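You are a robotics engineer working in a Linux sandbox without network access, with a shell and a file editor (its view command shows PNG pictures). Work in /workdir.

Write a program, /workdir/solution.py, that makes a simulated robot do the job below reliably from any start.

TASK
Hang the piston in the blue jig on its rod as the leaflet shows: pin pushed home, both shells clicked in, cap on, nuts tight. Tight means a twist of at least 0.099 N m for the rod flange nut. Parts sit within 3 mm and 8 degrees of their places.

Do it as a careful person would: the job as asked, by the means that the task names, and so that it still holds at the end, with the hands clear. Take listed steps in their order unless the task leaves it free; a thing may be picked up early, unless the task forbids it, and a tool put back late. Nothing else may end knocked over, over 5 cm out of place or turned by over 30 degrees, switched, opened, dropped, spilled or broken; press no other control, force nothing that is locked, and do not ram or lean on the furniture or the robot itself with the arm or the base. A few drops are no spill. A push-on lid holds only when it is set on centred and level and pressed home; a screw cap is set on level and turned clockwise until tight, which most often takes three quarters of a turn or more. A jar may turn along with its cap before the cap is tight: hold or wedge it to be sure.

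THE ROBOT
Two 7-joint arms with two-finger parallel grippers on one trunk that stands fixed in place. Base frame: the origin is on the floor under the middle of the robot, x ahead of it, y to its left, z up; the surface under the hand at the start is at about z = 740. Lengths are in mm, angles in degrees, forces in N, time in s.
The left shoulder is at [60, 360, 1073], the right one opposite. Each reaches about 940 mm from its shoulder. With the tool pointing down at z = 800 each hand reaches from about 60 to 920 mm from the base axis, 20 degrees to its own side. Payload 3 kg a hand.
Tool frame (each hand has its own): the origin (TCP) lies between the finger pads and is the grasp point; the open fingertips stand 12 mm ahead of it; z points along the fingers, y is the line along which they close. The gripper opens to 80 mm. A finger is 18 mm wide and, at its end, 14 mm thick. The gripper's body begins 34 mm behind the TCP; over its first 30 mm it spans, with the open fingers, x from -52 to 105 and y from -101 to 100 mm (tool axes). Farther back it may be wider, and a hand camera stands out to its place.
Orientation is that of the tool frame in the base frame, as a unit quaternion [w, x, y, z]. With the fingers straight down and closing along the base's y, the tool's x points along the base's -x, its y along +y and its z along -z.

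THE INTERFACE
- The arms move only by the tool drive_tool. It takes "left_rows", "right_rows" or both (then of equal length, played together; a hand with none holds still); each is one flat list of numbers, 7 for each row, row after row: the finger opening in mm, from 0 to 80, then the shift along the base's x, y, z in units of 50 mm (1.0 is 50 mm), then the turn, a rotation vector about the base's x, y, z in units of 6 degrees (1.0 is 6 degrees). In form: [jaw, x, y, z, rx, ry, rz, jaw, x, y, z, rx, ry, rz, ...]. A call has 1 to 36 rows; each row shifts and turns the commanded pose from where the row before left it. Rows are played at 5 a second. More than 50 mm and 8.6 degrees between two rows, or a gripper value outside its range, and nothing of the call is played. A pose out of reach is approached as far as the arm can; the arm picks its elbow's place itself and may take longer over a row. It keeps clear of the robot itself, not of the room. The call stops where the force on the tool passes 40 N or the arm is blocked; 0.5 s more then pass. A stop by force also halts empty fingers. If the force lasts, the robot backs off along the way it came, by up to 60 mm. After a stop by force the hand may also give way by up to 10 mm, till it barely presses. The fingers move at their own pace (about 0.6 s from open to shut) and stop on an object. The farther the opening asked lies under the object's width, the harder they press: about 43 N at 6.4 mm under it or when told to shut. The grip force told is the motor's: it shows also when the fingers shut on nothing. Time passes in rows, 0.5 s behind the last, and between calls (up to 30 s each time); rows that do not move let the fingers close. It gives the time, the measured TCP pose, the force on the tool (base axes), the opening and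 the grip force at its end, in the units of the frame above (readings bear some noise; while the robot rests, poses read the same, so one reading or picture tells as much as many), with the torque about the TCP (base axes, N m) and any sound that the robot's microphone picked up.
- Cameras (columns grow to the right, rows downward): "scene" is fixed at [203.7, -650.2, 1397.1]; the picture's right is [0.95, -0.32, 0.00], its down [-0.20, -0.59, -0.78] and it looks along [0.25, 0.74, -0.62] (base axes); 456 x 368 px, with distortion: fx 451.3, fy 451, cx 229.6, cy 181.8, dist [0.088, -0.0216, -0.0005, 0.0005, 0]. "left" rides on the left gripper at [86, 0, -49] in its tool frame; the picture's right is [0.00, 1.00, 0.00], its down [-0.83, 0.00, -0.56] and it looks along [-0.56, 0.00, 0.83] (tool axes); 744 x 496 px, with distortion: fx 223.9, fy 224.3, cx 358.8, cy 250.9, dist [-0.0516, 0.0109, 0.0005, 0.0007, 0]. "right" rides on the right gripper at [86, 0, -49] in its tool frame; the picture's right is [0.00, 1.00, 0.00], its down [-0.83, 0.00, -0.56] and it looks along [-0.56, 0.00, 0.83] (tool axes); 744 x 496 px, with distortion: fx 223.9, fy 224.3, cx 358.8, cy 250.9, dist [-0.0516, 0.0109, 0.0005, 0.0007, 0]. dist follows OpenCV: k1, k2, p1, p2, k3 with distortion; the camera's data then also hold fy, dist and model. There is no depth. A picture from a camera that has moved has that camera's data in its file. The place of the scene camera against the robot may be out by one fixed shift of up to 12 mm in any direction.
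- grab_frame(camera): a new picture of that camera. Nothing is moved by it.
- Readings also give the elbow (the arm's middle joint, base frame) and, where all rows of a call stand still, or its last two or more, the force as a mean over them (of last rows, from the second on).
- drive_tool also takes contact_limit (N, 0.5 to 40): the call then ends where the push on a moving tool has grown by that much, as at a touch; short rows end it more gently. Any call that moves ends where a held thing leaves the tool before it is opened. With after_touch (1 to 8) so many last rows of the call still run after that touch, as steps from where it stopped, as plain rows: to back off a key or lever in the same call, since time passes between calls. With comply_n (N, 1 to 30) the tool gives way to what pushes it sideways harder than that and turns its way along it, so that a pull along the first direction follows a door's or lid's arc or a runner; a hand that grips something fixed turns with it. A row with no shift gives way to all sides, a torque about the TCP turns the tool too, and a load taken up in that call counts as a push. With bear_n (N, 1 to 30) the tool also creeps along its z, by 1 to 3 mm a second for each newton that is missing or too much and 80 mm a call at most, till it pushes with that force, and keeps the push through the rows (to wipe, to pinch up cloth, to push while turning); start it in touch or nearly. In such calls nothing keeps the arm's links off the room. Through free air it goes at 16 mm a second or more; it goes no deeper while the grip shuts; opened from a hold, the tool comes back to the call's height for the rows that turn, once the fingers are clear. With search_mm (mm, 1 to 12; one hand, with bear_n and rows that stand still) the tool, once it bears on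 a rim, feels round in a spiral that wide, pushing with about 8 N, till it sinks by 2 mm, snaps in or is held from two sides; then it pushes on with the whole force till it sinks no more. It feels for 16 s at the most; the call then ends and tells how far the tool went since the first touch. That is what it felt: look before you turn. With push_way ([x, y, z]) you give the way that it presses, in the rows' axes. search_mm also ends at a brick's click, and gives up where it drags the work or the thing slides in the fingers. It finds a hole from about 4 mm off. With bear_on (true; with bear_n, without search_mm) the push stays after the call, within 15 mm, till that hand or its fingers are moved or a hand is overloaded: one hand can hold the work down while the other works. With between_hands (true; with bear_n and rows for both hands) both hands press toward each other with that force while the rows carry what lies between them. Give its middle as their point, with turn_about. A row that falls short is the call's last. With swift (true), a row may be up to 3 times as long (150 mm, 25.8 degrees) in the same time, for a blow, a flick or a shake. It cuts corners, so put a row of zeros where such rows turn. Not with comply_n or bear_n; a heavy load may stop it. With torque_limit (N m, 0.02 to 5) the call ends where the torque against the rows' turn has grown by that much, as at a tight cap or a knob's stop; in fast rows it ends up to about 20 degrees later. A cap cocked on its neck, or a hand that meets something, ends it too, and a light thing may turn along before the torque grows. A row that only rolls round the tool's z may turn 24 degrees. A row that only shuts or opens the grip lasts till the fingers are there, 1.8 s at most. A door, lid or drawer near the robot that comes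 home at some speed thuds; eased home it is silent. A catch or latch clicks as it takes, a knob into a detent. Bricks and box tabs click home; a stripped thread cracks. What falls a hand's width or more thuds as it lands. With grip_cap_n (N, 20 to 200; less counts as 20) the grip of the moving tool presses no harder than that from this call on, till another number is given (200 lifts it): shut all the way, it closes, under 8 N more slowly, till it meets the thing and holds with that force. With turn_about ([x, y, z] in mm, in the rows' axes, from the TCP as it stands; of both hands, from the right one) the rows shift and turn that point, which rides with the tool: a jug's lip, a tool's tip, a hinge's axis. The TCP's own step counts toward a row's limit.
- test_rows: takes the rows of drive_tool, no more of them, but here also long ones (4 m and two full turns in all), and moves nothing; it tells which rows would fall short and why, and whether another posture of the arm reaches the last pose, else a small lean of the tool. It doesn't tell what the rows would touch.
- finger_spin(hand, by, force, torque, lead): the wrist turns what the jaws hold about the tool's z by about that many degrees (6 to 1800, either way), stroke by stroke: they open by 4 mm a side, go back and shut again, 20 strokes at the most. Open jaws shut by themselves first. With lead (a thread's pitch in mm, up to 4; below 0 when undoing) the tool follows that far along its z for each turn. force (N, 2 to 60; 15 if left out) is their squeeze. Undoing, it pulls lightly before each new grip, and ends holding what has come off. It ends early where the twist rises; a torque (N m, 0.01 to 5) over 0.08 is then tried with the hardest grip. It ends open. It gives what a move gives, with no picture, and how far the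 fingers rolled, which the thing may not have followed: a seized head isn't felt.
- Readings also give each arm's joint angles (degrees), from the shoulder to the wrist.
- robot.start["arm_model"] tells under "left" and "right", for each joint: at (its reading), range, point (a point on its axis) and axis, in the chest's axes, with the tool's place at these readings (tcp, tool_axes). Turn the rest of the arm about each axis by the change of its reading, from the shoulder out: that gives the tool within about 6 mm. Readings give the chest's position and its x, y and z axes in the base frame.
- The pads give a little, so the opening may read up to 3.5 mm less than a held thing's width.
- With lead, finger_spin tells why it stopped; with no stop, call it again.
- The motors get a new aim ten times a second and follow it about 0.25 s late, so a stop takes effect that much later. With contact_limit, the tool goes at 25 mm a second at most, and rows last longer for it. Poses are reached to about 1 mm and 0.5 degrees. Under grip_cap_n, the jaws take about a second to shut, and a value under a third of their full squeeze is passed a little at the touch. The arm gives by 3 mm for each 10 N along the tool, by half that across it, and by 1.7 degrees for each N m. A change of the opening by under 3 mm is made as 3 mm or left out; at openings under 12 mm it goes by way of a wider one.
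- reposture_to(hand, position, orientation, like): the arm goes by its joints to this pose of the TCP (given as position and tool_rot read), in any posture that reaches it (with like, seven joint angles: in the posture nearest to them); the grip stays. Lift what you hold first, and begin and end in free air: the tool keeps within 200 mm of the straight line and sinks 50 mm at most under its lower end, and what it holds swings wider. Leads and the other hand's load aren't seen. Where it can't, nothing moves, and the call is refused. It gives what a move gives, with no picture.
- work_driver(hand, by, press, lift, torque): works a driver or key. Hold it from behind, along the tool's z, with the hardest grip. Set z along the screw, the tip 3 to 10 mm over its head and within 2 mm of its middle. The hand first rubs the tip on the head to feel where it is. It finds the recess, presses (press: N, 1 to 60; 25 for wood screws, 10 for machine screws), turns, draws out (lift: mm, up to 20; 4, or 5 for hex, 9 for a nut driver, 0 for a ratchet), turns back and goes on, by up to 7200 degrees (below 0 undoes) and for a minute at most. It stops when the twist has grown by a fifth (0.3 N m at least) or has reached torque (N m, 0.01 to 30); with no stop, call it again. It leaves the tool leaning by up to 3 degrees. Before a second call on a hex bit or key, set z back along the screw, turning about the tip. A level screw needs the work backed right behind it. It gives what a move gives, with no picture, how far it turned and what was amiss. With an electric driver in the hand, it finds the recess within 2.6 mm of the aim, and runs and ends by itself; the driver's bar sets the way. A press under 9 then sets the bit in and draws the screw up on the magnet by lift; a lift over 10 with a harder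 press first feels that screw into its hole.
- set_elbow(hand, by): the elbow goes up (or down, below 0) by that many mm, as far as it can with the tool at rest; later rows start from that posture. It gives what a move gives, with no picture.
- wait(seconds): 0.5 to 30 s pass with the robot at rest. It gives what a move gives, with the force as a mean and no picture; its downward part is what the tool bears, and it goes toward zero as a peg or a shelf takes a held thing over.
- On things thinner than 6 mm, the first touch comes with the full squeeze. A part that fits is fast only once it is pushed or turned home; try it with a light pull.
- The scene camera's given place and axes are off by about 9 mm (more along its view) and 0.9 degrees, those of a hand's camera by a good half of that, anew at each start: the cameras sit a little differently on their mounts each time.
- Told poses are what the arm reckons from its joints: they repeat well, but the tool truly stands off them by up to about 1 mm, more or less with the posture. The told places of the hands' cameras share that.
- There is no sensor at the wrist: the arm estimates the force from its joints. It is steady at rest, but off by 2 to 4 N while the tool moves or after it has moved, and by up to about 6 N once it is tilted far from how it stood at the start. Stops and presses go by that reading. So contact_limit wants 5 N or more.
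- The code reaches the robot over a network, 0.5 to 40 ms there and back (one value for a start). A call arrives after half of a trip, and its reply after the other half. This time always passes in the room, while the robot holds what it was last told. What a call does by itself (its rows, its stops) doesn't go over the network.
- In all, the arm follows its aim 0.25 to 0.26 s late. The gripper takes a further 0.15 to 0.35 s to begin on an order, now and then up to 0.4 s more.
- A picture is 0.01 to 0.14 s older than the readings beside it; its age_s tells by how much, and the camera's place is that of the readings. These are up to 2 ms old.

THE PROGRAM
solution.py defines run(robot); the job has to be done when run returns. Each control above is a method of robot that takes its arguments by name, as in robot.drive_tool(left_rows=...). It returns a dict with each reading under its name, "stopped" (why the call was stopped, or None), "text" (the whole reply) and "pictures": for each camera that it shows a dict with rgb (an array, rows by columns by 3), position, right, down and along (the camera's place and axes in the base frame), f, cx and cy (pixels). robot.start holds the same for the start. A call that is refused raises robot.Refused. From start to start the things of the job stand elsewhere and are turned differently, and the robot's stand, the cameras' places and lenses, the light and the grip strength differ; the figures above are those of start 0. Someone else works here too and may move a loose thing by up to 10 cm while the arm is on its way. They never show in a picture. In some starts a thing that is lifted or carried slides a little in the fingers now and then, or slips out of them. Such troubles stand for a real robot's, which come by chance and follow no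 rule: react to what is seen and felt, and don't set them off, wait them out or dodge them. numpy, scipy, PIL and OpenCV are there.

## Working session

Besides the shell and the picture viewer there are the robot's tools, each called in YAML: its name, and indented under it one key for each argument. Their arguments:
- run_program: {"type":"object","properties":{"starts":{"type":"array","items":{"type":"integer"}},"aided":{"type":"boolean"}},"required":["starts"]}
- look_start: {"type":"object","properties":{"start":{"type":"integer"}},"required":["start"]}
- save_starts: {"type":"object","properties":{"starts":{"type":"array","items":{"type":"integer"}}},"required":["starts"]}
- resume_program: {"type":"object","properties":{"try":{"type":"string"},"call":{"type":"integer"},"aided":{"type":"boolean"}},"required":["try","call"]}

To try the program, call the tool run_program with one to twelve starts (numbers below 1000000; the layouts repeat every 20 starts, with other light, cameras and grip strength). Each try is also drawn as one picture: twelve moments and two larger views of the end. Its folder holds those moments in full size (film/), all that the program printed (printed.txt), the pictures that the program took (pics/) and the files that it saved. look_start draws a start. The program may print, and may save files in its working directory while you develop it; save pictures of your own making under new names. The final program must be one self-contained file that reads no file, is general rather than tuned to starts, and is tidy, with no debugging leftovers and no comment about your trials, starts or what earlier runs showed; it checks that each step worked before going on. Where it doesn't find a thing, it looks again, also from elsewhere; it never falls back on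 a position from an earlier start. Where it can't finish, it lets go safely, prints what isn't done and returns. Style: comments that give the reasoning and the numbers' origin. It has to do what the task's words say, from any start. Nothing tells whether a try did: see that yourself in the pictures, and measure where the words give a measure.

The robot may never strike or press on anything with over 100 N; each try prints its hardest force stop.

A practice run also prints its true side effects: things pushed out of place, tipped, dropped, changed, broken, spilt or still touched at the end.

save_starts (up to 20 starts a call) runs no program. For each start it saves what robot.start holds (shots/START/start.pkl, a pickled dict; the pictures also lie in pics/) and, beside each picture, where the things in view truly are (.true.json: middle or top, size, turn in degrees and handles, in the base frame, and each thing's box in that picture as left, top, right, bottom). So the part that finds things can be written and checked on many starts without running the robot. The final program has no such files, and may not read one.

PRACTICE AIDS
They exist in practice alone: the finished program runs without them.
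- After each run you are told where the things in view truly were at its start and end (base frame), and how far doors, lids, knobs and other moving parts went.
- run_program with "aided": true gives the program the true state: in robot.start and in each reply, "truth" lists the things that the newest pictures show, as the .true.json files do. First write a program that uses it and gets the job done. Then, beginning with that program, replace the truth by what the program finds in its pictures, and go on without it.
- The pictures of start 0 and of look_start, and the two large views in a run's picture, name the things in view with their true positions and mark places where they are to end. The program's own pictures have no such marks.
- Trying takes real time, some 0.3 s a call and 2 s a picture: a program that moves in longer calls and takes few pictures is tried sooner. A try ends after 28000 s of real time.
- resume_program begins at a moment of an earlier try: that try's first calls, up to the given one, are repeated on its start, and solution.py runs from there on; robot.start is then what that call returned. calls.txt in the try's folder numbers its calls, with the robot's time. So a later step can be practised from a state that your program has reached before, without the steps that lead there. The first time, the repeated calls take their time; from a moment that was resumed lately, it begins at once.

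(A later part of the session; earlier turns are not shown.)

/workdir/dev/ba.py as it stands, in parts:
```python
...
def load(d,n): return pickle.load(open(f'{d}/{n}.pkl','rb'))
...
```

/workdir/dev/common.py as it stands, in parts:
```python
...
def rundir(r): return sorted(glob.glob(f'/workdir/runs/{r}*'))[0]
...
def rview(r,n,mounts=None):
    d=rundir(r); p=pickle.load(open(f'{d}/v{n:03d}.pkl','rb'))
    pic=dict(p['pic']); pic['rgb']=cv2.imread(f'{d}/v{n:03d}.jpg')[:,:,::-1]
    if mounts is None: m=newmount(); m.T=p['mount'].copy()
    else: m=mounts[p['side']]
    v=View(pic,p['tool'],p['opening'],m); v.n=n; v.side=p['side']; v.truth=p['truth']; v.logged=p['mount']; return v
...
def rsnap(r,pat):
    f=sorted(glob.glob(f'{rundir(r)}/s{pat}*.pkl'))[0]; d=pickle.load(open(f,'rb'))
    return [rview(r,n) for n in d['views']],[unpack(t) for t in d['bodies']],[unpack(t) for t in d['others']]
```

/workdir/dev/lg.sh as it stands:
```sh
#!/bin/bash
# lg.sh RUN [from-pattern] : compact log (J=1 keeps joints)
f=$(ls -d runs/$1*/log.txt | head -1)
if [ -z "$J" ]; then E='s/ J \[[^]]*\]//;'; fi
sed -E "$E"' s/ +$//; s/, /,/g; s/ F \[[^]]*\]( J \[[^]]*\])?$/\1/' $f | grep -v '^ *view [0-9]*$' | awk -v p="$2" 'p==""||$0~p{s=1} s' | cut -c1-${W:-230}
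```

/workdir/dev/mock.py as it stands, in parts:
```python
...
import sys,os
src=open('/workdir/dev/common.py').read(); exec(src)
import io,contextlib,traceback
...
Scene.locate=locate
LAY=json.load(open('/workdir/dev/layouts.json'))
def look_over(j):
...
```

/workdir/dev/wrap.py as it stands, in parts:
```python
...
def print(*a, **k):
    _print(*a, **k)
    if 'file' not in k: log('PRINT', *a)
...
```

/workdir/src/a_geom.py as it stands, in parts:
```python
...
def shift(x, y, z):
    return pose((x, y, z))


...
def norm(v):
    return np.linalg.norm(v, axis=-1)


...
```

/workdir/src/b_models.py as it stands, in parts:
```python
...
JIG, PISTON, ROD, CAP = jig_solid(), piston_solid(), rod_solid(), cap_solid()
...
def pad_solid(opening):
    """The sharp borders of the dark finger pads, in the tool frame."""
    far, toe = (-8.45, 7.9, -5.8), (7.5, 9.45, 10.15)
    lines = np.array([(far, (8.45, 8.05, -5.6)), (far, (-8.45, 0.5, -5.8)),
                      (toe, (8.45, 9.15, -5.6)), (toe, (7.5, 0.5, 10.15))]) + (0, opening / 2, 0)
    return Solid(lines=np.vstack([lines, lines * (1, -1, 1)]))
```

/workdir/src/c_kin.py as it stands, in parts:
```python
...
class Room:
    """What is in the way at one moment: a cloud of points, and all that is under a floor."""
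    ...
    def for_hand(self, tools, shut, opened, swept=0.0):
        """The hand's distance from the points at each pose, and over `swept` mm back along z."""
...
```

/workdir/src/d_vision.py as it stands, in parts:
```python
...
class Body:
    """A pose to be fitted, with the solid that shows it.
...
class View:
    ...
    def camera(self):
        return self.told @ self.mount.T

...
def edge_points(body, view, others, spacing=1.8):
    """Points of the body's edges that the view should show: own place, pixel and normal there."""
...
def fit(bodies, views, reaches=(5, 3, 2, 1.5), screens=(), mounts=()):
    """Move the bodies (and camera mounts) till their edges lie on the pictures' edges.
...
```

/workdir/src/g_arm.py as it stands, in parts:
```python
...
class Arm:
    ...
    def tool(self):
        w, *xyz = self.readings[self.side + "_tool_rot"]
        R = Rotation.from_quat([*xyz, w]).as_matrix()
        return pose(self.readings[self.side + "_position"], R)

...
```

View /workdir/dev/v.png

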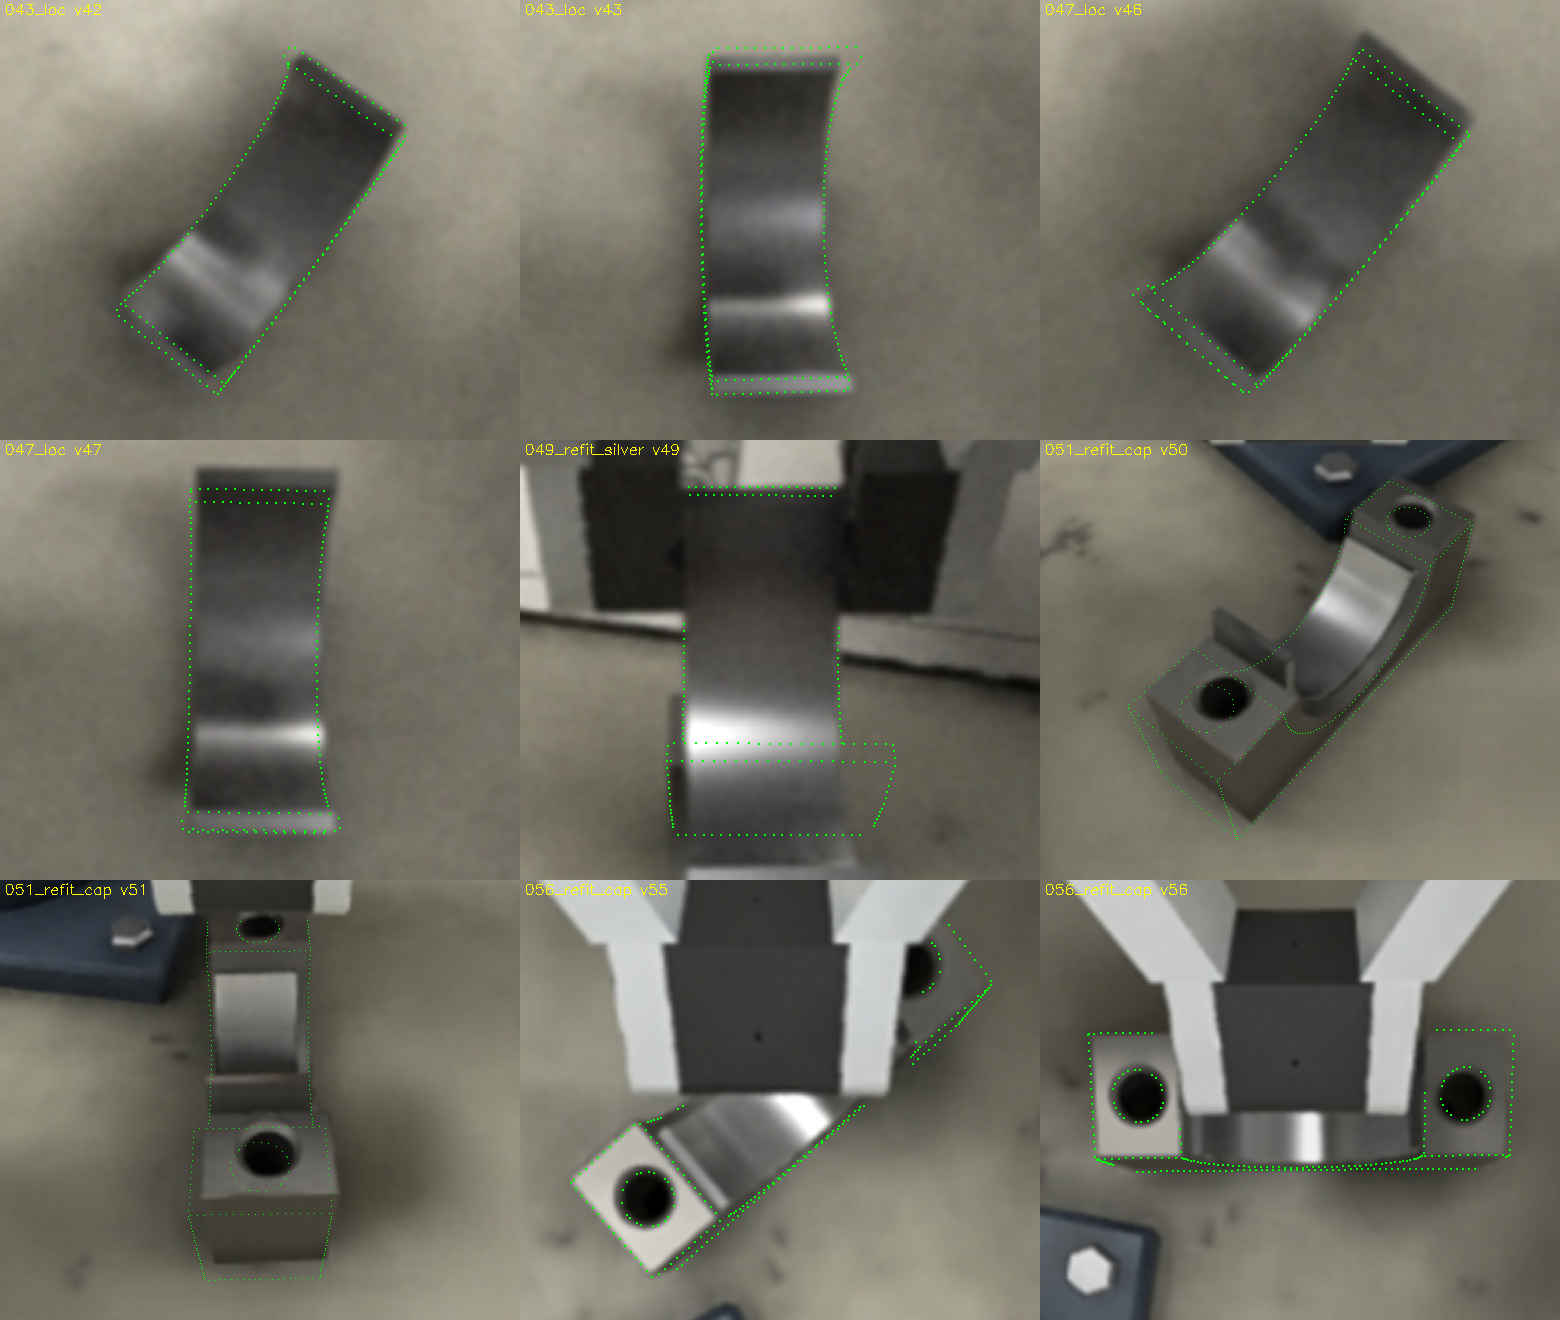

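```bash
cd /workdir && cat > dev/cal.py <<'E'
# cal.py RUN: per-view camera shift against the true jig, in base and tool axes
exec(open('/workdir/dev/common.py').read())
r=sys.argv[1]; N=len(glob.glob(rundir(r)+'/v*.pkl')); s=int(r.split('start')[1])%20
P=json.load(open('dev/layouts.json'))[str(s)]['piston']
jig=Body(JIG,shift(*P,740)); pis=Body(PISTON,shift(*P,783)); rod=Body(ROD,shift(*P,783))
last={}
for n in range(N,3,-1):
    v=rview(r,n); last.setdefault(v.side,v.logged)
for n in range(4,N+1):
    v=rview(r,n); v.mount.T=last[v.side].copy(); v.mount.home=v.mount.T.copy()
    d=norm(v.camera[:3,3]-(*P,780))
    b=fit([Body(JIG,jig.T,(5,5,5,.01,.01,.01))],[v],(4,2.5,1.5),[pis,rod]); k=len(edge_points(b,v,[pis,rod])[0])
    pads=fit([Body(pad_solid(v.opening),np.eye(4),(3,3,3,.01,.01,.01),held=True)],[v],(3,2,1.5))
    e=b.T[:3,3]-jig.T[:3,3]
    if b.score>.45 and d<330: print(n,v.side[0],'d %.0f n %d sc %.2f'%(d,k,b.score),'jig base',e.round(1),'cam',(e@v.camera[:3,:3]).round(1),'tool',(e@v.tool[:3,:3]).round(1),'| open %.0f pads'%v.opening,pads.T[:3,3].round(1),'%.2f'%pads.score)
E
python3 dev/cal.py 025_start14
```

```text
4 l d 257 n 606 sc 0.74 jig base [ 0.6 -0.1 -1.3] cam [-0.1  0.2  1.4] tool [-1.  -0.1  1. ] | open 80 pads [ 0.1  0.  -0. ] 0.78
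5 l d 321 n 536 sc 0.71 jig base [ 1.  -1.2 -2.1] cam [-1.2  0.4  2.3] tool [-1.6 -1.2  1.7] | open 80 pads [ 0.1  0.  -0. ] 0.76
6 l d 310 n 332 sc 0.70 jig base [ 0.1  0.1 -1. ] cam [ 0.1 -0.3  1. ] tool [-0.3  0.1  0.9] | open 80 pads [ 0.1  0.  -0. ] 0.80
7 l d 250 n 397 sc 0.81 jig base [ 0.3  0.6 -0.6] cam [ 0.1 -0.8  0.5] tool [0.4 0.1 0.9] | open 80 pads [ 0. -0. -0.] 0.83
8 l d 256 n 511 sc 0.72 jig base [ 0.8 -0.3  0.3] cam [0.1 0.9 0.2] tool [-0.9  0.1 -0.3] | open 80 pads [ 0.1  0.  -0. ] 0.78
9 r d 284 n 608 sc 0.69 jig base [ 0.8 -0.2 -1.3] cam [-0.2  0.5  1.4] tool [-1.2 -0.2  0.9] | open 80 pads [ 0.  0. -0.] 0.76
12 r d 284 n 517 sc 0.62 jig base [-1.6  0.2 -2.1] cam [1.4 0.4 2.2] tool [-1.6  1.4  1.5] | open 80 pads [ 0.1 -0.1 -0. ] 0.77
13 r d 292 n 508 sc 0.66 jig base [ 0.4  0.7 -1.7] cam [ 0.4 -0.4  1.8] tool [-0.7  0.4  1.7] | open 80 pads [ 0.1  0.  -0. ] 0.76
18 r d 188 n 743 sc 0.69 jig base [-0.5 -0.3 -3.3] cam [0.3 2.4 2.3] tool [-3.3  0.3  0.5] | open 30 pads [ 0.5 -0.  -0.2] 0.72
19 l d 301 n 487 sc 0.64 jig base [ 2.1  2.7 -0.9] cam [0.1 0.9 3.4] tool [-2.6  0.1  2.3] | open 42 pads [ 0.3 -0.  -0.2] 0.68
20 l d 268 n 444 sc 0.66 jig base [ 0.5 -0.9  0.7] cam [-1.   0.8 -0. ] tool [-0.6 -1.  -0.4] | open 42 pads [ 0.2 -0.  -0.1] 0.77
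21 l d 180 n 697 sc 0.65 jig base [0.9 1.1 0.7] cam [0.4 1.2 0.9] tool [-1.5  0.4  0.1] | open 16 pads [ 0.7 -0.  -0.3] 0.65
22 l d 190 n 445 sc 0.64 jig base [-0.2  0.5  0.7] cam [ 0.7  0.4 -0.4] tool [-0.1  0.7 -0.5] | open 16 pads [ 0.6 -0.  -0.3] 0.68
23 l d 174 n 685 sc 0.62 jig base [1.5 1.  0.7] cam [-0.2  1.5  1.2] tool [-1.9 -0.2  0.2] | open 28 pads [ 0.5 -0.  -0.3] 0.75
24 l d 173 n 557 sc 0.70 jig base [ 1.5 -0.3  0.5] cam [-0.3  1.2  1.1] tool [-1.6 -0.3  0.2] | open 28 pads [ 0.5 -0.1 -0.3] 0.76
25 l d 100 n 519 sc 0.62 jig base [-0.5 -2.8 -3.8] cam [ 2.5 -1.   4. ] tool [-1.4  2.5  3.8] | open 58 pads [ 0.2 -0.  -0.1] 0.80
26 l d 108 n 441 sc 0.52 jig base [-0.7  0.3 -0.5] cam [-0.1  0.3  0.8] tool [-0.7 -0.1  0.5] | open 58 pads [ 0.2 -0.1 -0.1] 0.79
29 l d 201 n 653 sc 0.73 jig base [ 0.1 -0.2 -0.2] cam [0.2 0.1 0.2] tool [-0.2  0.2  0.1] | open 43 pads [ 0.1 -0.  -0.1] 0.82
30 l d 268 n 229 sc 0.68 jig base [ 1.6 -0.3 -1.1] cam [-0.1  1.1  1.6] tool [-1.8 -0.1  0.7] | open 31 pads [ 0.6 -0.  -0.3] 0.75
31 l d 242 n 313 sc 0.78 jig base [ 0.4 -1.6 -0. ] cam [-0.8  1.4  0.6] tool [-1.5 -0.8 -0.3] | open 31 pads [ 0.6 -0.  -0.3] 0.83
32 l d 261 n 612 sc 0.70 jig base [ 0.5  0.1 -0.9] cam [ 0.4 -0.2  0.9] tool [-0.4  0.5  0.9] | open 17 pads [ 0.1  0.  -0. ] 0.77
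33 l d 251 n 401 sc 0.75 jig base [ 0.3  0.5 -0.1] cam [ 0.3 -0.5 -0.1] tool [0.4 0.3 0.2] | open 17 pads [ 0.1 -0.  -0. ] 0.80
34 l d 258 n 234 sc 0.76 jig base [ 0.5 -0.5 -0.9] cam [-0.7  0.3  0.9] tool [-0.7 -0.7  0.6] | open 0 pads [ 0.1  1.1 -0. ] 0.45
35 l d 249 n 252 sc 0.74 jig base [ 0.1 -0.4 -0.2] cam [-0.4  0.1  0.2] tool [-0.2 -0.4  0.1] | open 0 pads [ 0.1 -1.1  0. ] 0.44
36 r d 191 n 397 sc 0.72 jig base [-3.1  0.7 -1. ] cam [-0.5  2.   2.6] tool [-3.2 -0.5  1. ] | open 20 pads [-0.  -0.1 -0. ] 0.63
37 r d 184 n 565 sc 0.70 jig base [-2.6 -0.8 -1.4] cam [-0.3  1.5  2.7] tool [-2.7 -0.3  1.4] | open 20 pads [ 0.1 -0.1  0. ] 0.72
39 r d 279 n 134 sc 0.53 jig base [ 0.7 -0.5 -1.9] cam [ 0.5 -0.2  2. ] tool [-0.9  0.5  1.8] | open 58 pads [ 0.1 -0.  -0. ] 0.80
43 r d 319 n 264 sc 0.60 jig base [ 0.   0.2 -1.1] cam [ 0.  -0.3  1.1] tool [-0.4  0.   1.1] | open 31 pads [ 0.6 -0.  -0.3] 0.78
47 r d 316 n 167 sc 0.58 jig base [-0.   0.4 -1. ] cam [0.2 0.1 1.1] tool [-0.7  0.2  0.8] | open 31 pads [ 0.6 -0.  -0.3] 0.80
48 r d 160 n 556 sc 0.62 jig base [ 0.3 -1.3 -1. ] cam [-1.   0.2  1.4] tool [-0.9 -1.   1.1] | open 17 pads [ 0.2 -0.  -0.2] 0.71
49 r d 116 n 508 sc 0.61 jig base [ 1.  -0.1 -1. ] cam [-0.2  0.2  1.3] tool [-0.9 -0.2  1. ] | open 17 pads [ 0.2 -0.  -0.1] 0.77
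50 l d 221 n 355 sc 0.66 jig base [-1.4 -1.2 -0.7] cam [-0.3  1.1  1.6] tool [-1.8 -0.3  0.7] | open 0 pads [-0.6 -1.   0.3] 0.48
51 l d 209 n 340 sc 0.64 jig base [-1.   0.5 -0.6] cam [-0.7  0.4  1. ] tool [-0.9 -0.7  0.6] | open 0 pads [-0.2  1.   0.1] 0.43
52 l d 184 n 834 sc 0.77 jig base [ 0.6  0.1 -0.8] cam [0.1 0.4 0.9] tool [-0.9  0.1  0.5] | open 80 pads [ 0.1  0.  -0. ] 0.78
53 l d 181 n 802 sc 0.76 jig base [ 0.9  0.7 -0.3] cam [-0.7  0.9  0.4] tool [-1.  -0.7 -0.2] | open 80 pads [ 0. -0. -0.] 0.80
54 l d 241 n 535 sc 0.63 jig base [-0.5 -1.3 -0.9] cam [-0.3  0.7  1.5] tool [-1.4 -0.3  0.8] | open 80 pads [ 0.  -0.  -0.1] 0.72
55 l d 166 n 988 sc 0.78 jig base [-0.1  0.5 -1. ] cam [0.4 0.6 0.9] tool [-1.   0.4  0.4] | open 0 pads [ 0.1  1.1 -0. ] 0.48
56 l d 166 n 929 sc 0.76 jig base [ 0.   0.2 -1.8] cam [-0.   0.5  1.7] tool [-1.4 -0.   1.2] | open 0 pads [ 0.2  1.1 -0. ] 0.47
57 l d 219 n 376 sc 0.67 jig base [-0.5 -0.7 -1. ] cam [0.  0.2 1.3] tool [-0.9  0.   1. ] | open 0 pads [-0.6 -1.   0.3] 0.48
58 l d 208 n 342 sc 0.63 jig base [-0.9  0.4 -0.6] cam [-0.5  0.3  0.9] tool [-0.8 -0.5  0.6] | open 0 pads [-0.1  1.   0.1] 0.46
59 l d 185 n 835 sc 0.77 jig base [ 0.4 -0.  -0.9] cam [-0.   0.3  1. ] tool [-0.8 -0.   0.7] | open 80 pads [ 0.1  0.  -0. ] 0.79
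60 l d 182 n 800 sc 0.75 jig base [ 0.7  0.4 -0.2] cam [-0.5  0.6  0.3] tool [-0.6 -0.5 -0.1] | open 80 pads [ 0. -0. -0.] 0.80
61 l d 241 n 536 sc 0.63 jig base [-1.  -1.1 -1.4] cam [-0.8  0.4  1.9] tool [-1.4 -0.8  1.3] | open 80 pads [ 0.  -0.  -0.1] 0.73
62 l d 258 n 605 sc 0.71 jig base [ 0.9 -0.2 -0.9] cam [-0.2  0.6  1.1] tool [-1.1 -0.2  0.5] | open 80 pads [ 0.1  0.  -0. ] 0.77
63 l d 321 n 534 sc 0.73 jig base [ 1.2 -1.5 -2.2] cam [-1.5  0.6  2.4] tool [-1.9 -1.5  1.7] | open 80 pads [ 0.1  0.  -0. ] 0.77
64 l d 309 n 332 sc 0.70 jig base [-0.2 -0.1 -1.5] cam [-0.2 -0.4  1.5] tool [-0.5 -0.2  1.4] | open 80 pads [ 0.1  0.  -0. ] 0.80
65 l d 250 n 400 sc 0.80 jig base [ 0.3  0.9 -0.3] cam [-0.  -1.   0.2] tool [ 0.7 -0.   0.7] | open 80 pads [ 0. -0. -0.] 0.83
66 l d 255 n 511 sc 0.62 jig base [ 0.7  0.2 -0.3] cam [0.5 0.3 0.6] tool [-0.5  0.5  0.3] | open 80 pads [ 0.1  0.  -0. ] 0.79
67 r d 286 n 600 sc 0.67 jig base [ 0.2 -0.3 -1.6] cam [-0.3 -0.2  1.6] tool [-0.7 -0.3  1.4] | open 79 pads [ 0.2  0.  -0.1] 0.76
70 r d 284 n 519 sc 0.60 jig base [-0.4  0.2 -1.4] cam [0.3 0.  1.4] tool [-0.8  0.3  1.1] | open 79 pads [ 0.3 -0.  -0.1] 0.79
71 r d 292 n 509 sc 0.64 jig base [ 0.5  1.2 -1.6] cam [ 0.8 -0.1  1.8] tool [-1.   0.8  1.6] | open 79 pads [ 0.3  0.  -0.1] 0.73
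```

```bash
cd /workdir && J=1 W=420 dev/lg.sh 025_start14 | grep -E '#(165|166|167|286|287|288|291|292|293|304|305) '; cat > /tmp/t.py <<'E'
exec(open('/workdir/dev/common.py').read())
vs,bs,os_=rsnap('025_start14','056_refit_cap'); T=vs[-1].tool; print(T)
for z in (0,-20,-35,-45,-50):
    print(z,[(b.name,round(Room(740,[b]).for_hand((shift(0,0,z)@T)[None],0,0)[0],1)) for b in os_+bs[:1] if Room(740,[b]).for_hand((shift(0,0,z)@T)[None],0,0)[0]<30])
for n in (35,36,48,52,60):
    print(n,[(t['name'],t['centre'],t['tilt'],t['yaw']) for t in rview('025_start14',n).truth if 'shell' in t['name'] and 'board' not in t['name'] or 'cap' in t['name']])
E
python3 /tmp/t.py
```

```text
 #165 t285 l drive{'contact_limit': 12} [504.2,-0.4,895.3] w 0.0 F [0.6,-0.3,1.7] J [19,42,16,86,13,92,29]  stopped in row 28 (left hand): the force on the to
 #166 t287 l drive{'contact_limit': 22} [504.6,-0.4,894.1] w 0.0 F [0.4,0.0,3.1] J [19,42,16,86,13,92,29]  stopped in row 7 (left hand): the force on the too {'heard': 'snap'}
 #167 t288 l drive [502.9,0.5,941.2] w 0.0 J [19,38,16,86,14,97,30]
 #287 t482 l drive [581.7,98.0,816.3] w 0.0 J [25,29,-4,123,92,38,41]
 #288 t488 l drive{'contact_limit': 12} [582.0,97.4,768.1] w 0.0 F [0.1,0.4,2.9] J [24,36,-3,120,97,38,36]  stopped in row 28 (left hand): the force on the to
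 #291 t495 l drive{'contact_limit': 38} [583.6,97.8,765.7] w 0.0 F [0.5,-0.6,5.4] J [23,36,-2,119,97,38,34]  stopped in row 9 (left hand): the force on the tool passed its limit at 45 N (the readings are from after the stop); the commanded pose is now the measured one
 #292 t496 l drive [583.7,98.0,767.5] w 0.0 F [1.2,1.2,4.9] J [23,36,-2,119,97,38,34]  stopped in row 2 (left hand): the force on the tool passed its limit at 40 N (the readings are from after the stop); the commanded pose is now the measured one
 #293 t498 l drive [583.3,97.9,916.4] w 0.0 J [24,16,-3,128,81,38,55]
 #304 t519 l drive{'contact_limit': 38} [585.7,94.3,762.4] w 0.0 F [-0.4,0.4,5.9] J [-11,46,37,114,-48,36,-111]  stopped in row 9 (left hand): the force on the tool passed its limit at 45 N (the readings are from after the stop); the commanded pose is now the measured one
 #305 t520 l drive [582.1,95.6,809.8] w 0.0 J [-15,40,42,116,-43,40,-114]
[[  0.13  -0.98   0.14 581.55]
 [ -0.69  -0.19  -0.7   96.54]
 [  0.71  -0.01  -0.7  815.73]
 [  0.     0.     0.     1.  ]]
0 []
-20 [('leaflet', np.float64(21.3)), ('silver shell', np.float64(13.9)), ('?', np.float64(15.3))]
-35 [('leaflet', np.float64(13.7)), ('silver shell', np.float64(2.6)), ('?', np.float64(7.9))]
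-45 [('jig', np.float64(27.0)), ('leaflet', np.float64(8.7)), ('silver shell', np.float64(0.0)), ('?', np.float64(2.1))]
-50 [('jig', np.float64(24.4)), ('leaflet', np.float64(6.3)), ('silver shell', np.float64(0.0)), ('?', np.float64(1.1))]
35 [('rod cap', [585.0, 95.0, 754.0], 0, 100.0), ('copper bearing shell', [501.0, 1.0, 885.0], 0, -180.0), ('silver bearing shell', [595.0, -18.0, 749.0], 90, -6.0)]
36 [('rod cap', [585.0, 95.0, 754.0], 0, 100.0), ('copper bearing shell', [501.0, 1.0, 884.0], 0, -180.0), ('silver bearing shell', [595.0, -18.0, 749.0], 90, -6.0)]
48 [('rod cap', [585.0, 95.0, 754.0], 0, 100.0), ('copper bearing shell', [501.0, 1.0, 884.0], 0, -180.0), ('silver bearing shell', [588.0, 93.0, 802.0], 18, -117.0)]
52 [('rod cap', [582.0, 95.0, 754.0], 0, 101.0), ('copper bearing shell', [501.0, 1.0, 884.0], 0, -180.0), ('silver bearing shell', [585.0, 94.0, 758.0], 17, -79.0)]
60 [('rod cap', [585.0, 95.0, 754.0], 0, 101.0), ('copper bearing shell', [501.0, 1.0, 884.0], 0, -180.0), ('silver bearing shell', [589.0, 94.0, 757.0], 22, -79.0)]
```

```bash
cd /workdir; ls; wc -l src/*.py; cat src/a_geom.py src/b_models.py
```

```text
__pycache__
dev
pics
runs
shots
solution.py
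src
start0
   260 src/a_geom.py
   112 src/b_models.py
   150 src/c_kin.py
   331 src/d_vision.py
   148 src/e_kinds.py
   174 src/f_scene.py
   122 src/g_arm.py
   429 src/h_hands.py
   334 src/i_job.py
  2060 total
"""Hang the piston that stands in the blue jig on its connecting rod.

The leaflet's order: rod into the piston, pin in from the robot's side, copper shell into the
rod, silver shell into the cap, cap onto the studs, two flange nuts.

Everything is found with the hand cameras, by matching the edges of small solid models. A part
that does not lie in a way from which it can be fitted, as at the start or after a slip, is
turned over on the bench till it does. Lengths are in mm, angles in degrees, forces in N.
"""

from collections import namedtuple
from functools import cached_property
from itertools import islice, product

import cv2
import numpy as np
from scipy import ndimage
from scipy.spatial import cKDTree
from scipy.spatial.transform import Rotation

# ---------------------------------------------------------------------------------------------
# Poses, as 4 x 4 matrices
# ---------------------------------------------------------------------------------------------


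def turn(vector):
    return Rotation.from_rotvec(np.radians(np.asarray(vector, float))).as_matrix()


def turn_of(T):
    return np.degrees(Rotation.from_matrix(T[..., :3, :3]).as_rotvec())


def pose(p=(0, 0, 0), R=np.eye(3)):
    T = np.eye(4)
    T[:3, :3], T[:3, 3] = R[:3, :3], p
    return T


def shift(x, y, z):
    return pose((x, y, z))


def rx(a):
    return pose(R=turn((a, 0, 0)))


def ry(a):
    return pose(R=turn((0, a, 0)))


def rz(a):
    return pose(R=turn((0, 0, a)))


def squared(M):
    """The rotation nearest to a matrix of rounded axes."""
    u, _, v = np.linalg.svd(np.asarray(M, float))
    return u @ v


inv = np.linalg.inv


def apply(T, P):
    return np.asarray(P, float) @ T[:3, :3].T + T[:3, 3]


def apply_all(Ts, P):
    """The points P under each of the poses Ts."""
    return P @ Ts[:, :3, :3].transpose(0, 2, 1) + Ts[:, None, :3, 3]


def norm(v):
    return np.linalg.norm(v, axis=-1)


def unit(v):
    return np.asarray(v, float) / np.maximum(norm(v), 1e-9)[..., None]


def angle(u, v):
    return float(np.degrees(np.arccos(np.clip(unit(u) @ unit(v), -1, 1))))


def gap(A, B):
    """Distance and angle between two poses."""
    return float(norm(A[:3, 3] - B[:3, 3])), float(norm(turn_of(inv(A) @ B)))


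def between(A, B, step=12.0, swing=5.0):
    """Poses along the straight, evenly turning way from A to B, without A."""
    distance, turned = gap(A, B)
    count = int(np.ceil(max(distance / step, turned / swing, 1)))
    d, w = B[:3, 3] - A[:3, 3], turn_of(B @ inv(A))
    return np.array([pose(A[:3, 3] + s * d, turn(s * w) @ A[:3, :3])
                     for s in np.arange(1, count + 1) / count])


# ---------------------------------------------------------------------------------------------
# Solids: unions of prisms, with their edges, their skin and an exact test of what they hide
# ---------------------------------------------------------------------------------------------


def arc(r, a0, a1, n, centre=(0, 0)):
    a = np.radians(np.linspace(a0, a1, n))
    return np.c_[r * np.cos(a), r * np.sin(a)] + centre


def circle(r, centre=(0, 0), n=24):
    return arc(r, 0, 360, n + 1, centre)[:-1]


def rect(u0, u1, v0, v1):
    return np.array([[u0, v0], [u1, v0], [u1, v1], [u0, v1]], float)


def mirrored(half):
    """A closed outline from its half at u >= 0."""
    half = np.asarray(half, float)
    other = half[::-1] * (-1, 1)
    return np.vstack([half, other[np.abs(other[:, 0]) > 1e-6]])


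def spaced(lo, hi, step):
    """Numbers from lo to hi, both included, at most step apart."""
    return np.linspace(lo, hi, int(np.ceil(norm(np.atleast_1d(hi - lo)) / step)) + 1)


class Prism:
    """Closed flat loops (an outline, then holes) drawn along one axis from lo to hi.

    The loops' coordinates are (y, z) along x, (x, z) along y and (x, y) along z. A prism that
    is not drawn has no edges to match; it still hides things and is in the way. A floor is one
    on which parts may lie.
    """

    def __init__(self, axis, lo, hi, *loops, drawn=True, floor=False):
        self.axis, self.lo, self.hi, self.loops = axis, lo, hi, loops
        self.drawn, self.floor = drawn, floor
        self.plane = [i for i in range(3) if i != axis]
        self.a = np.vstack(loops).astype(float)
        self.b = np.vstack([np.roll(loop, -1, 0) for loop in loops]).astype(float)
        self.before = np.vstack([np.roll(loop, 1, 0) for loop in loops]).astype(float)

    def lift(self, flat, level):
        P = np.empty((len(flat), 3))
        P[:, self.plane], P[:, self.axis] = flat, level
        return P

    def moved(self, d):
        return Prism(self.axis, self.lo + d[self.axis], self.hi + d[self.axis],
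                     *[loop + d[self.plane] for loop in self.loops], drawn=self.drawn)

    def faces(self):
        """The corners of the two end faces, and of all the side faces."""
        lo, hi = (self.lift(self.a, level) for level in (self.lo, self.hi))
        sides = np.stack([lo, self.lift(self.b, self.lo), self.lift(self.b, self.hi), hi], 1)
        return np.stack([lo, hi])[:, :len(self.loops[0])], sides

    def edges(self):
        """Ends of all edges, and the normals of the two faces at a smooth one (else zeros)."""
        n1, n2 = (unit(d[:, ::-1] * (1, -1)) for d in (self.a - self.before, self.b - self.a))
        smooth = ((n1 * n2).sum(1) > np.cos(np.radians(24)))[:, None]
        none = np.zeros((2 * len(self.a), 3))
        lo, hi = self.lift(self.a, self.lo), self.lift(self.a, self.hi)
        return (np.vstack([lo, hi, lo]),
                np.vstack([self.lift(self.b, self.lo), self.lift(self.b, self.hi), hi]),
                np.vstack([none, self.lift(n1 * smooth, 0)]),
                np.vstack([none, self.lift(n2 * smooth, 0)]))

    def skin(self, step):
        """Points about step apart all over the prism."""
        rim = np.vstack([spaced(a, b, step)[:-1] for a, b in zip(self.a, self.b)])
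        grid = np.meshgrid(*[spaced(u.min(), u.max(), step) for u in self.a.T])
        grid = np.stack(grid, -1).reshape(-1, 2)
        face = grid[self.contains(grid)]
        return np.vstack([self.lift(rim, level) for level in spaced(self.lo, self.hi, step)]
                         + [self.lift(face, level) for level in (self.lo, self.hi)])

    def contains(self, flat):
        a, b = self.a, self.b
        u, v = flat[:, :1], flat[:, 1:]
        spans = (a[:, 1] > v) != (b[:, 1] > v)
        at = a[:, 0] + (v - a[:, 1]) * (b[:, 0] - a[:, 0]) / (b[:, 1] - a[:, 1] + 1e-12)
        return (spans & (at > u)).sum(1) % 2 == 1

    def blocks(self, P, eye):
        """Which of the straight lines from the points P to the eye pass through the prism."""
        d = eye - P
        d = np.where(np.abs(d) < 1e-9, 1e-9, d)
        box = [self.lift(self.a.min(0)[None], self.lo), self.lift(self.a.max(0)[None], self.hi)]
        ta, tb = (box[0] - P) / d, (box[1] - P) / d
        t0 = np.maximum(np.minimum(ta, tb).max(1) - 1e-6, 0)
        t1 = np.minimum(np.maximum(ta, tb).min(1) + 1e-6, 1)
        out = t0 < t1
        i = np.flatnonzero(out)
        if len(i):
            s = (P[i] + d[i] * t0[i, None])[:, self.plane]
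            r = (d[i] * (t1 - t0)[i, None])[:, self.plane]
            e, w = self.b - self.a, self.a - s[:, None]
            det = r[:, :1] * e[:, 1] - r[:, 1:] * e[:, 0] + 1e-15
            on_ray = (w[..., 0] * e[:, 1] - w[..., 1] * e[:, 0]) / det
            on_edge = (w[..., 0] * r[:, 1:] - w[..., 1] * r[:, :1]) / det
            crosses = (on_ray > 0) & (on_ray < 1) & (on_edge >= 0) & (on_edge <= 1)
            out[i] = crosses.any(1) | self.contains(s)
        return out


class Solid:
    """Prisms, and perhaps bare lines (pairs of ends) that are matched besides their edges."""

    def __init__(self, *prisms, lines=(), grain=5.0):
        self.prisms, self.grain = prisms, grain
        self.lines = np.array(lines, float).reshape(-1, 2, 3)
        a, b = self.lines.transpose(1, 0, 2)
        parts = [p.edges() for p in prisms if p.drawn] + [(a, b, 0 * a, 0 * a)]
        self.a, self.b, self.n1, self.n2 = (np.vstack(x) for x in zip(*parts))

    @cached_property
    def skin(self):
        return np.vstack([p.skin(self.grain) for p in self.prisms])

    @cached_property
    def middle(self):
        return (self.a.min(0) + self.a.max(0)) / 2

    def joined(self, other, d=(0, 0, 0)):
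        """This solid with another one, whose origin comes to lie at d."""
        d = np.array(d, float)
        return Solid(*self.prisms, *[p.moved(d) for p in other.prisms], grain=self.grain,
                     lines=np.vstack([self.lines, other.lines + d]))

    def grounded(self, T):
        """The pose with T's turn in which the solid stands on z = 0, its middle over the origin."""
        x, y, _ = apply(T, self.middle)
        return shift(-x, -y, -apply(T, self.skin)[:, 2].min()) @ T

    def hides(self, P, eye):
        """P and the eye in the solid's own frame; a point on its surface does not hide itself."""
        P = P + 0.5 * unit(eye - P)
        out = np.zeros(len(P), bool)
        for prism in self.prisms:
            i = np.flatnonzero(~out)
            out[i] = prism.blocks(P[i], eye)
        return out

    def outline(self, eye, step, phase=0.5):
        """Points step apart on the edges that are seen from the eye, and the edges' directions."""
        view = eye - self.a
        shown = (self.n1 * view).sum(1) * (self.n2 * view).sum(1) <= 0
        length = norm(self.b - self.a) * shown
        ends = np.cumsum(length)
        s = np.arange(step * phase, ends[-1], step)
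        i = np.searchsorted(ends, s)
        along = unit(self.b[i] - self.a[i])
        P = self.b[i] - along * (ends[i] - s)[:, None]
        # An edge that points at the eye is only a dot in the picture.
        keep = ~self.hides(P, eye) & (np.abs((along * unit(eye - P)).sum(1)) < 0.96)
        return P[keep], along[keep]


# ---------------------------------------------------------------------------------------------
# The things of the job. Their sizes were measured in close pictures from several sides.
# In each part's frame x runs along its bore and z points up as it is fitted.
# ---------------------------------------------------------------------------------------------

BORE_HEIGHT = 43.0      # the piston's pin bore over the bench
ROD_LENGTH = 112.0      # small end to big end, centre to centre
SADDLE = 22.5           # radius of the big end's bore, and of the shells' backs
LINING = 20.4           # a shell's inner radius
STUD_Y, STUD_LENGTH = 30.0, 38.5
CAP_HEIGHT, NUT_HEIGHT, PIN_LENGTH = 28.0, 12.0, 56.0
BOSS_FACE = 30.0        # from the piston's axis to the outer faces of its bosses


def jig_solid():
    """Origin on the bench under the piston's axis."""
    post = np.array([[39.7, 10], [49, 10], [49, 151.8], [43, 151.8], [39.7, 147.7]])
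    bolts = [Prism(2, 10, 13, circle(5, (x, y), 8), drawn=False)
             for x in (-45, 45) for y in (-55, 55)]
    return Solid(Prism(2, 1.5, 10, rect(-55.1, 55.1, -65.1, 65.1), floor=True),
                 Prism(0, -8, 8, post), Prism(0, -8, 8, post * (-1, 1)),
                 Prism(2, 10, 18, circle(38.3, n=20), drawn=False), *bolts, grain=7)


def piston_solid():
    """Crown down; origin in the middle of the pin bore."""
    boss = np.vstack([arc(14.3, 0, 180, 11), [[-16, -15], [16, -15]]]), circle(9.2, n=20)
    skirt = np.vstack([arc(36, 44.3, 135.7, 9), arc(32.3, 135.7, 44.3, 9)])
    webs = [Prism(2, -15, 14, rect(x - 1.5, x + 1.5, y - 6, y + 6), drawn=False)
            for x in (-23.5, 23.5) for y in (-20, 20)]
    return Solid(Prism(0, 12, BOSS_FACE, *boss), Prism(0, -BOSS_FACE, -12, *boss),
                 Prism(2, -15, 23, skirt), Prism(2, -15, 23, -skirt),
                 Prism(2, -31, -14.5, circle(36, n=20), drawn=False), *webs, grain=7)


def rod_solid():
    """Origin in the small end."""
    top = ROD_LENGTH
    fork = mirrored(np.vstack([arc(SADDLE, -90, 0, 7, (0, top)), [
        [38.5, top], [38.5, top - 20], [21.3, top - 26.7], [11.3, top - 42]]]))
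    flange = np.array([[11.3, top - 42], [8.1, 11], [5.6, 12.3], [8.8, top - 42]])
    web = mirrored([[10, top - 42], [7, 11.5]])
    studs = [Prism(2, top, top + STUD_LENGTH - 1, circle(3.8, (0, y), 16))
             for y in (-STUD_Y, STUD_Y)]
    return Solid(Prism(0, -11, 11, fork), Prism(0, -10.7, 10.7, circle(13.5), circle(9.3)),
                 Prism(0, -7, 7, flange), Prism(0, -7, 7, flange * (-1, 1)),
                 Prism(0, -2, 2, web, drawn=False), *studs, grain=7)


def cap_solid():
    """Origin in the middle of its joint face."""
    side = mirrored(np.vstack([arc(SADDLE, 90, 0, 7), [[38.5, 0], [38.5, CAP_HEIGHT]]]))
    rims = [np.c_[circle(4.7, (0, y), 16), np.full(16, z)]
            for y in (-STUD_Y, STUD_Y) for z in (0, CAP_HEIGHT)]
    return Solid(Prism(0, -11, 11, side), grain=6,
                 lines=np.vstack([np.stack([rim, np.roll(rim, 1, 0)], 1) for rim in rims]))


def board_solid():
    """Origin on the bench under its middle; two V cradles at its -y end, pin rails at +y."""
    wedge = np.array([[4, 8], [26, 8], [26, 22]])
    cradles = [Prism(0, x - 5, x + 5, wedge * (s, 1) + (-35, 0))
               for x in (-22, 22) for s in (-1, 1)]
    rails = [Prism(2, 8, 11, rect(-15, 15, y - 1, y + 1), drawn=False, floor=True)
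             for y in (33, 47)]
    return Solid(Prism(2, 0.5, 8, rect(-40, 40, -75, 75), floor=True), *cradles, *rails, grain=7)


def leaflet_solid():
    """Origin on the bench under its foot. Its rim and the frame printed in it are matched."""
    rim = np.array([[151, -210, 265], [0, -210, 3], [0, 210, 3], [151, 210, 265]])
    printed = np.array([[139, -203, 244], [3.5, -203, 9], [3.5, 203, 9], [139, 203, 244]])
    stand = Prism(1, -209, 209, np.array([[1, 0], [190, 0], [160, 265], [153, 265]]), drawn=False)
    return Solid(stand, grain=20,
                 lines=np.vstack([np.stack([c[:-1], c[1:]], 1) for c in (rim, printed)]))


def shell_solid(side):
    """Origin on its axis, hollow side up (side 1) or down. Its ends stop 2 degrees short."""
    wall = np.vstack([arc(SADDLE - 0.1, -178, -2, 13), arc(LINING, -2, -178, 13)])
    return Solid(Prism(0, -9, 9, wall * side))


JIG, PISTON, ROD, CAP = jig_solid(), piston_solid(), rod_solid(), cap_solid()
BOARD, LEAFLET, SHELL = board_solid(), leaflet_solid(), shell_solid(1)
PIN_ON_BOARD = shift(0, 40, 17)
TRAY = Solid(Prism(2, 0, 30, rect(-55, 55, -60, 60), rect(-52, 52, -57, 57)), grain=10)
# The next work place along the bench, seen from the jig: another leaflet and another jig.
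NEIGHBOUR = Solid(Prism(2, 0, 270, rect(200, 420, -800, -405), drawn=False),
                  Prism(2, 0, 140, rect(-100, 200, -700, -530), drawn=False), grain=30)
PIN = Solid(Prism(0, -27.7, 27.7, circle(8.9), circle(5.3)), grain=7)
# A nut's origin is in the middle of its flange's face; the flats that face y are 13 mm apart.
NUT = Solid(Prism(2, 1.5, NUT_HEIGHT, circle(7.4, n=6), circle(3.7, n=16)),
            Prism(2, 0, 1.5, circle(7.6, n=16), circle(3.7, n=16)), grain=6)


def hand_solid(opening):
    """The fingers and the front of the gripper in the tool frame, as things that hide others."""
    finger = np.array([[-0.5, 10], [14.5, 10], [15, -7], [26.5, -22], [26.5, -34], [8.5, -34],
                       [8.5, -20], [14, -19], [7, -7], [-0.5, -7]]) + (opening / 2, 0)
    return Solid(*[Prism(0, -9.5, 9.5, finger * (s, 1), drawn=False) for s in (-1, 1)],
                 Prism(2, -60, -33, rect(-25, 25, -104, 104), drawn=False))


def pad_solid(opening):
    """The sharp borders of the dark finger pads, in the tool frame."""
    far, toe = (-8.45, 7.9, -5.8), (7.5, 9.45, 10.15)
    lines = np.array([(far, (8.45, 8.05, -5.6)), (far, (-8.45, 0.5, -5.8)),
                      (toe, (8.45, 9.15, -5.6)), (toe, (7.5, 0.5, 10.15))]) + (0, opening / 2, 0)
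    return Solid(lines=np.vstack([lines, lines * (1, -1, 1)]))
```

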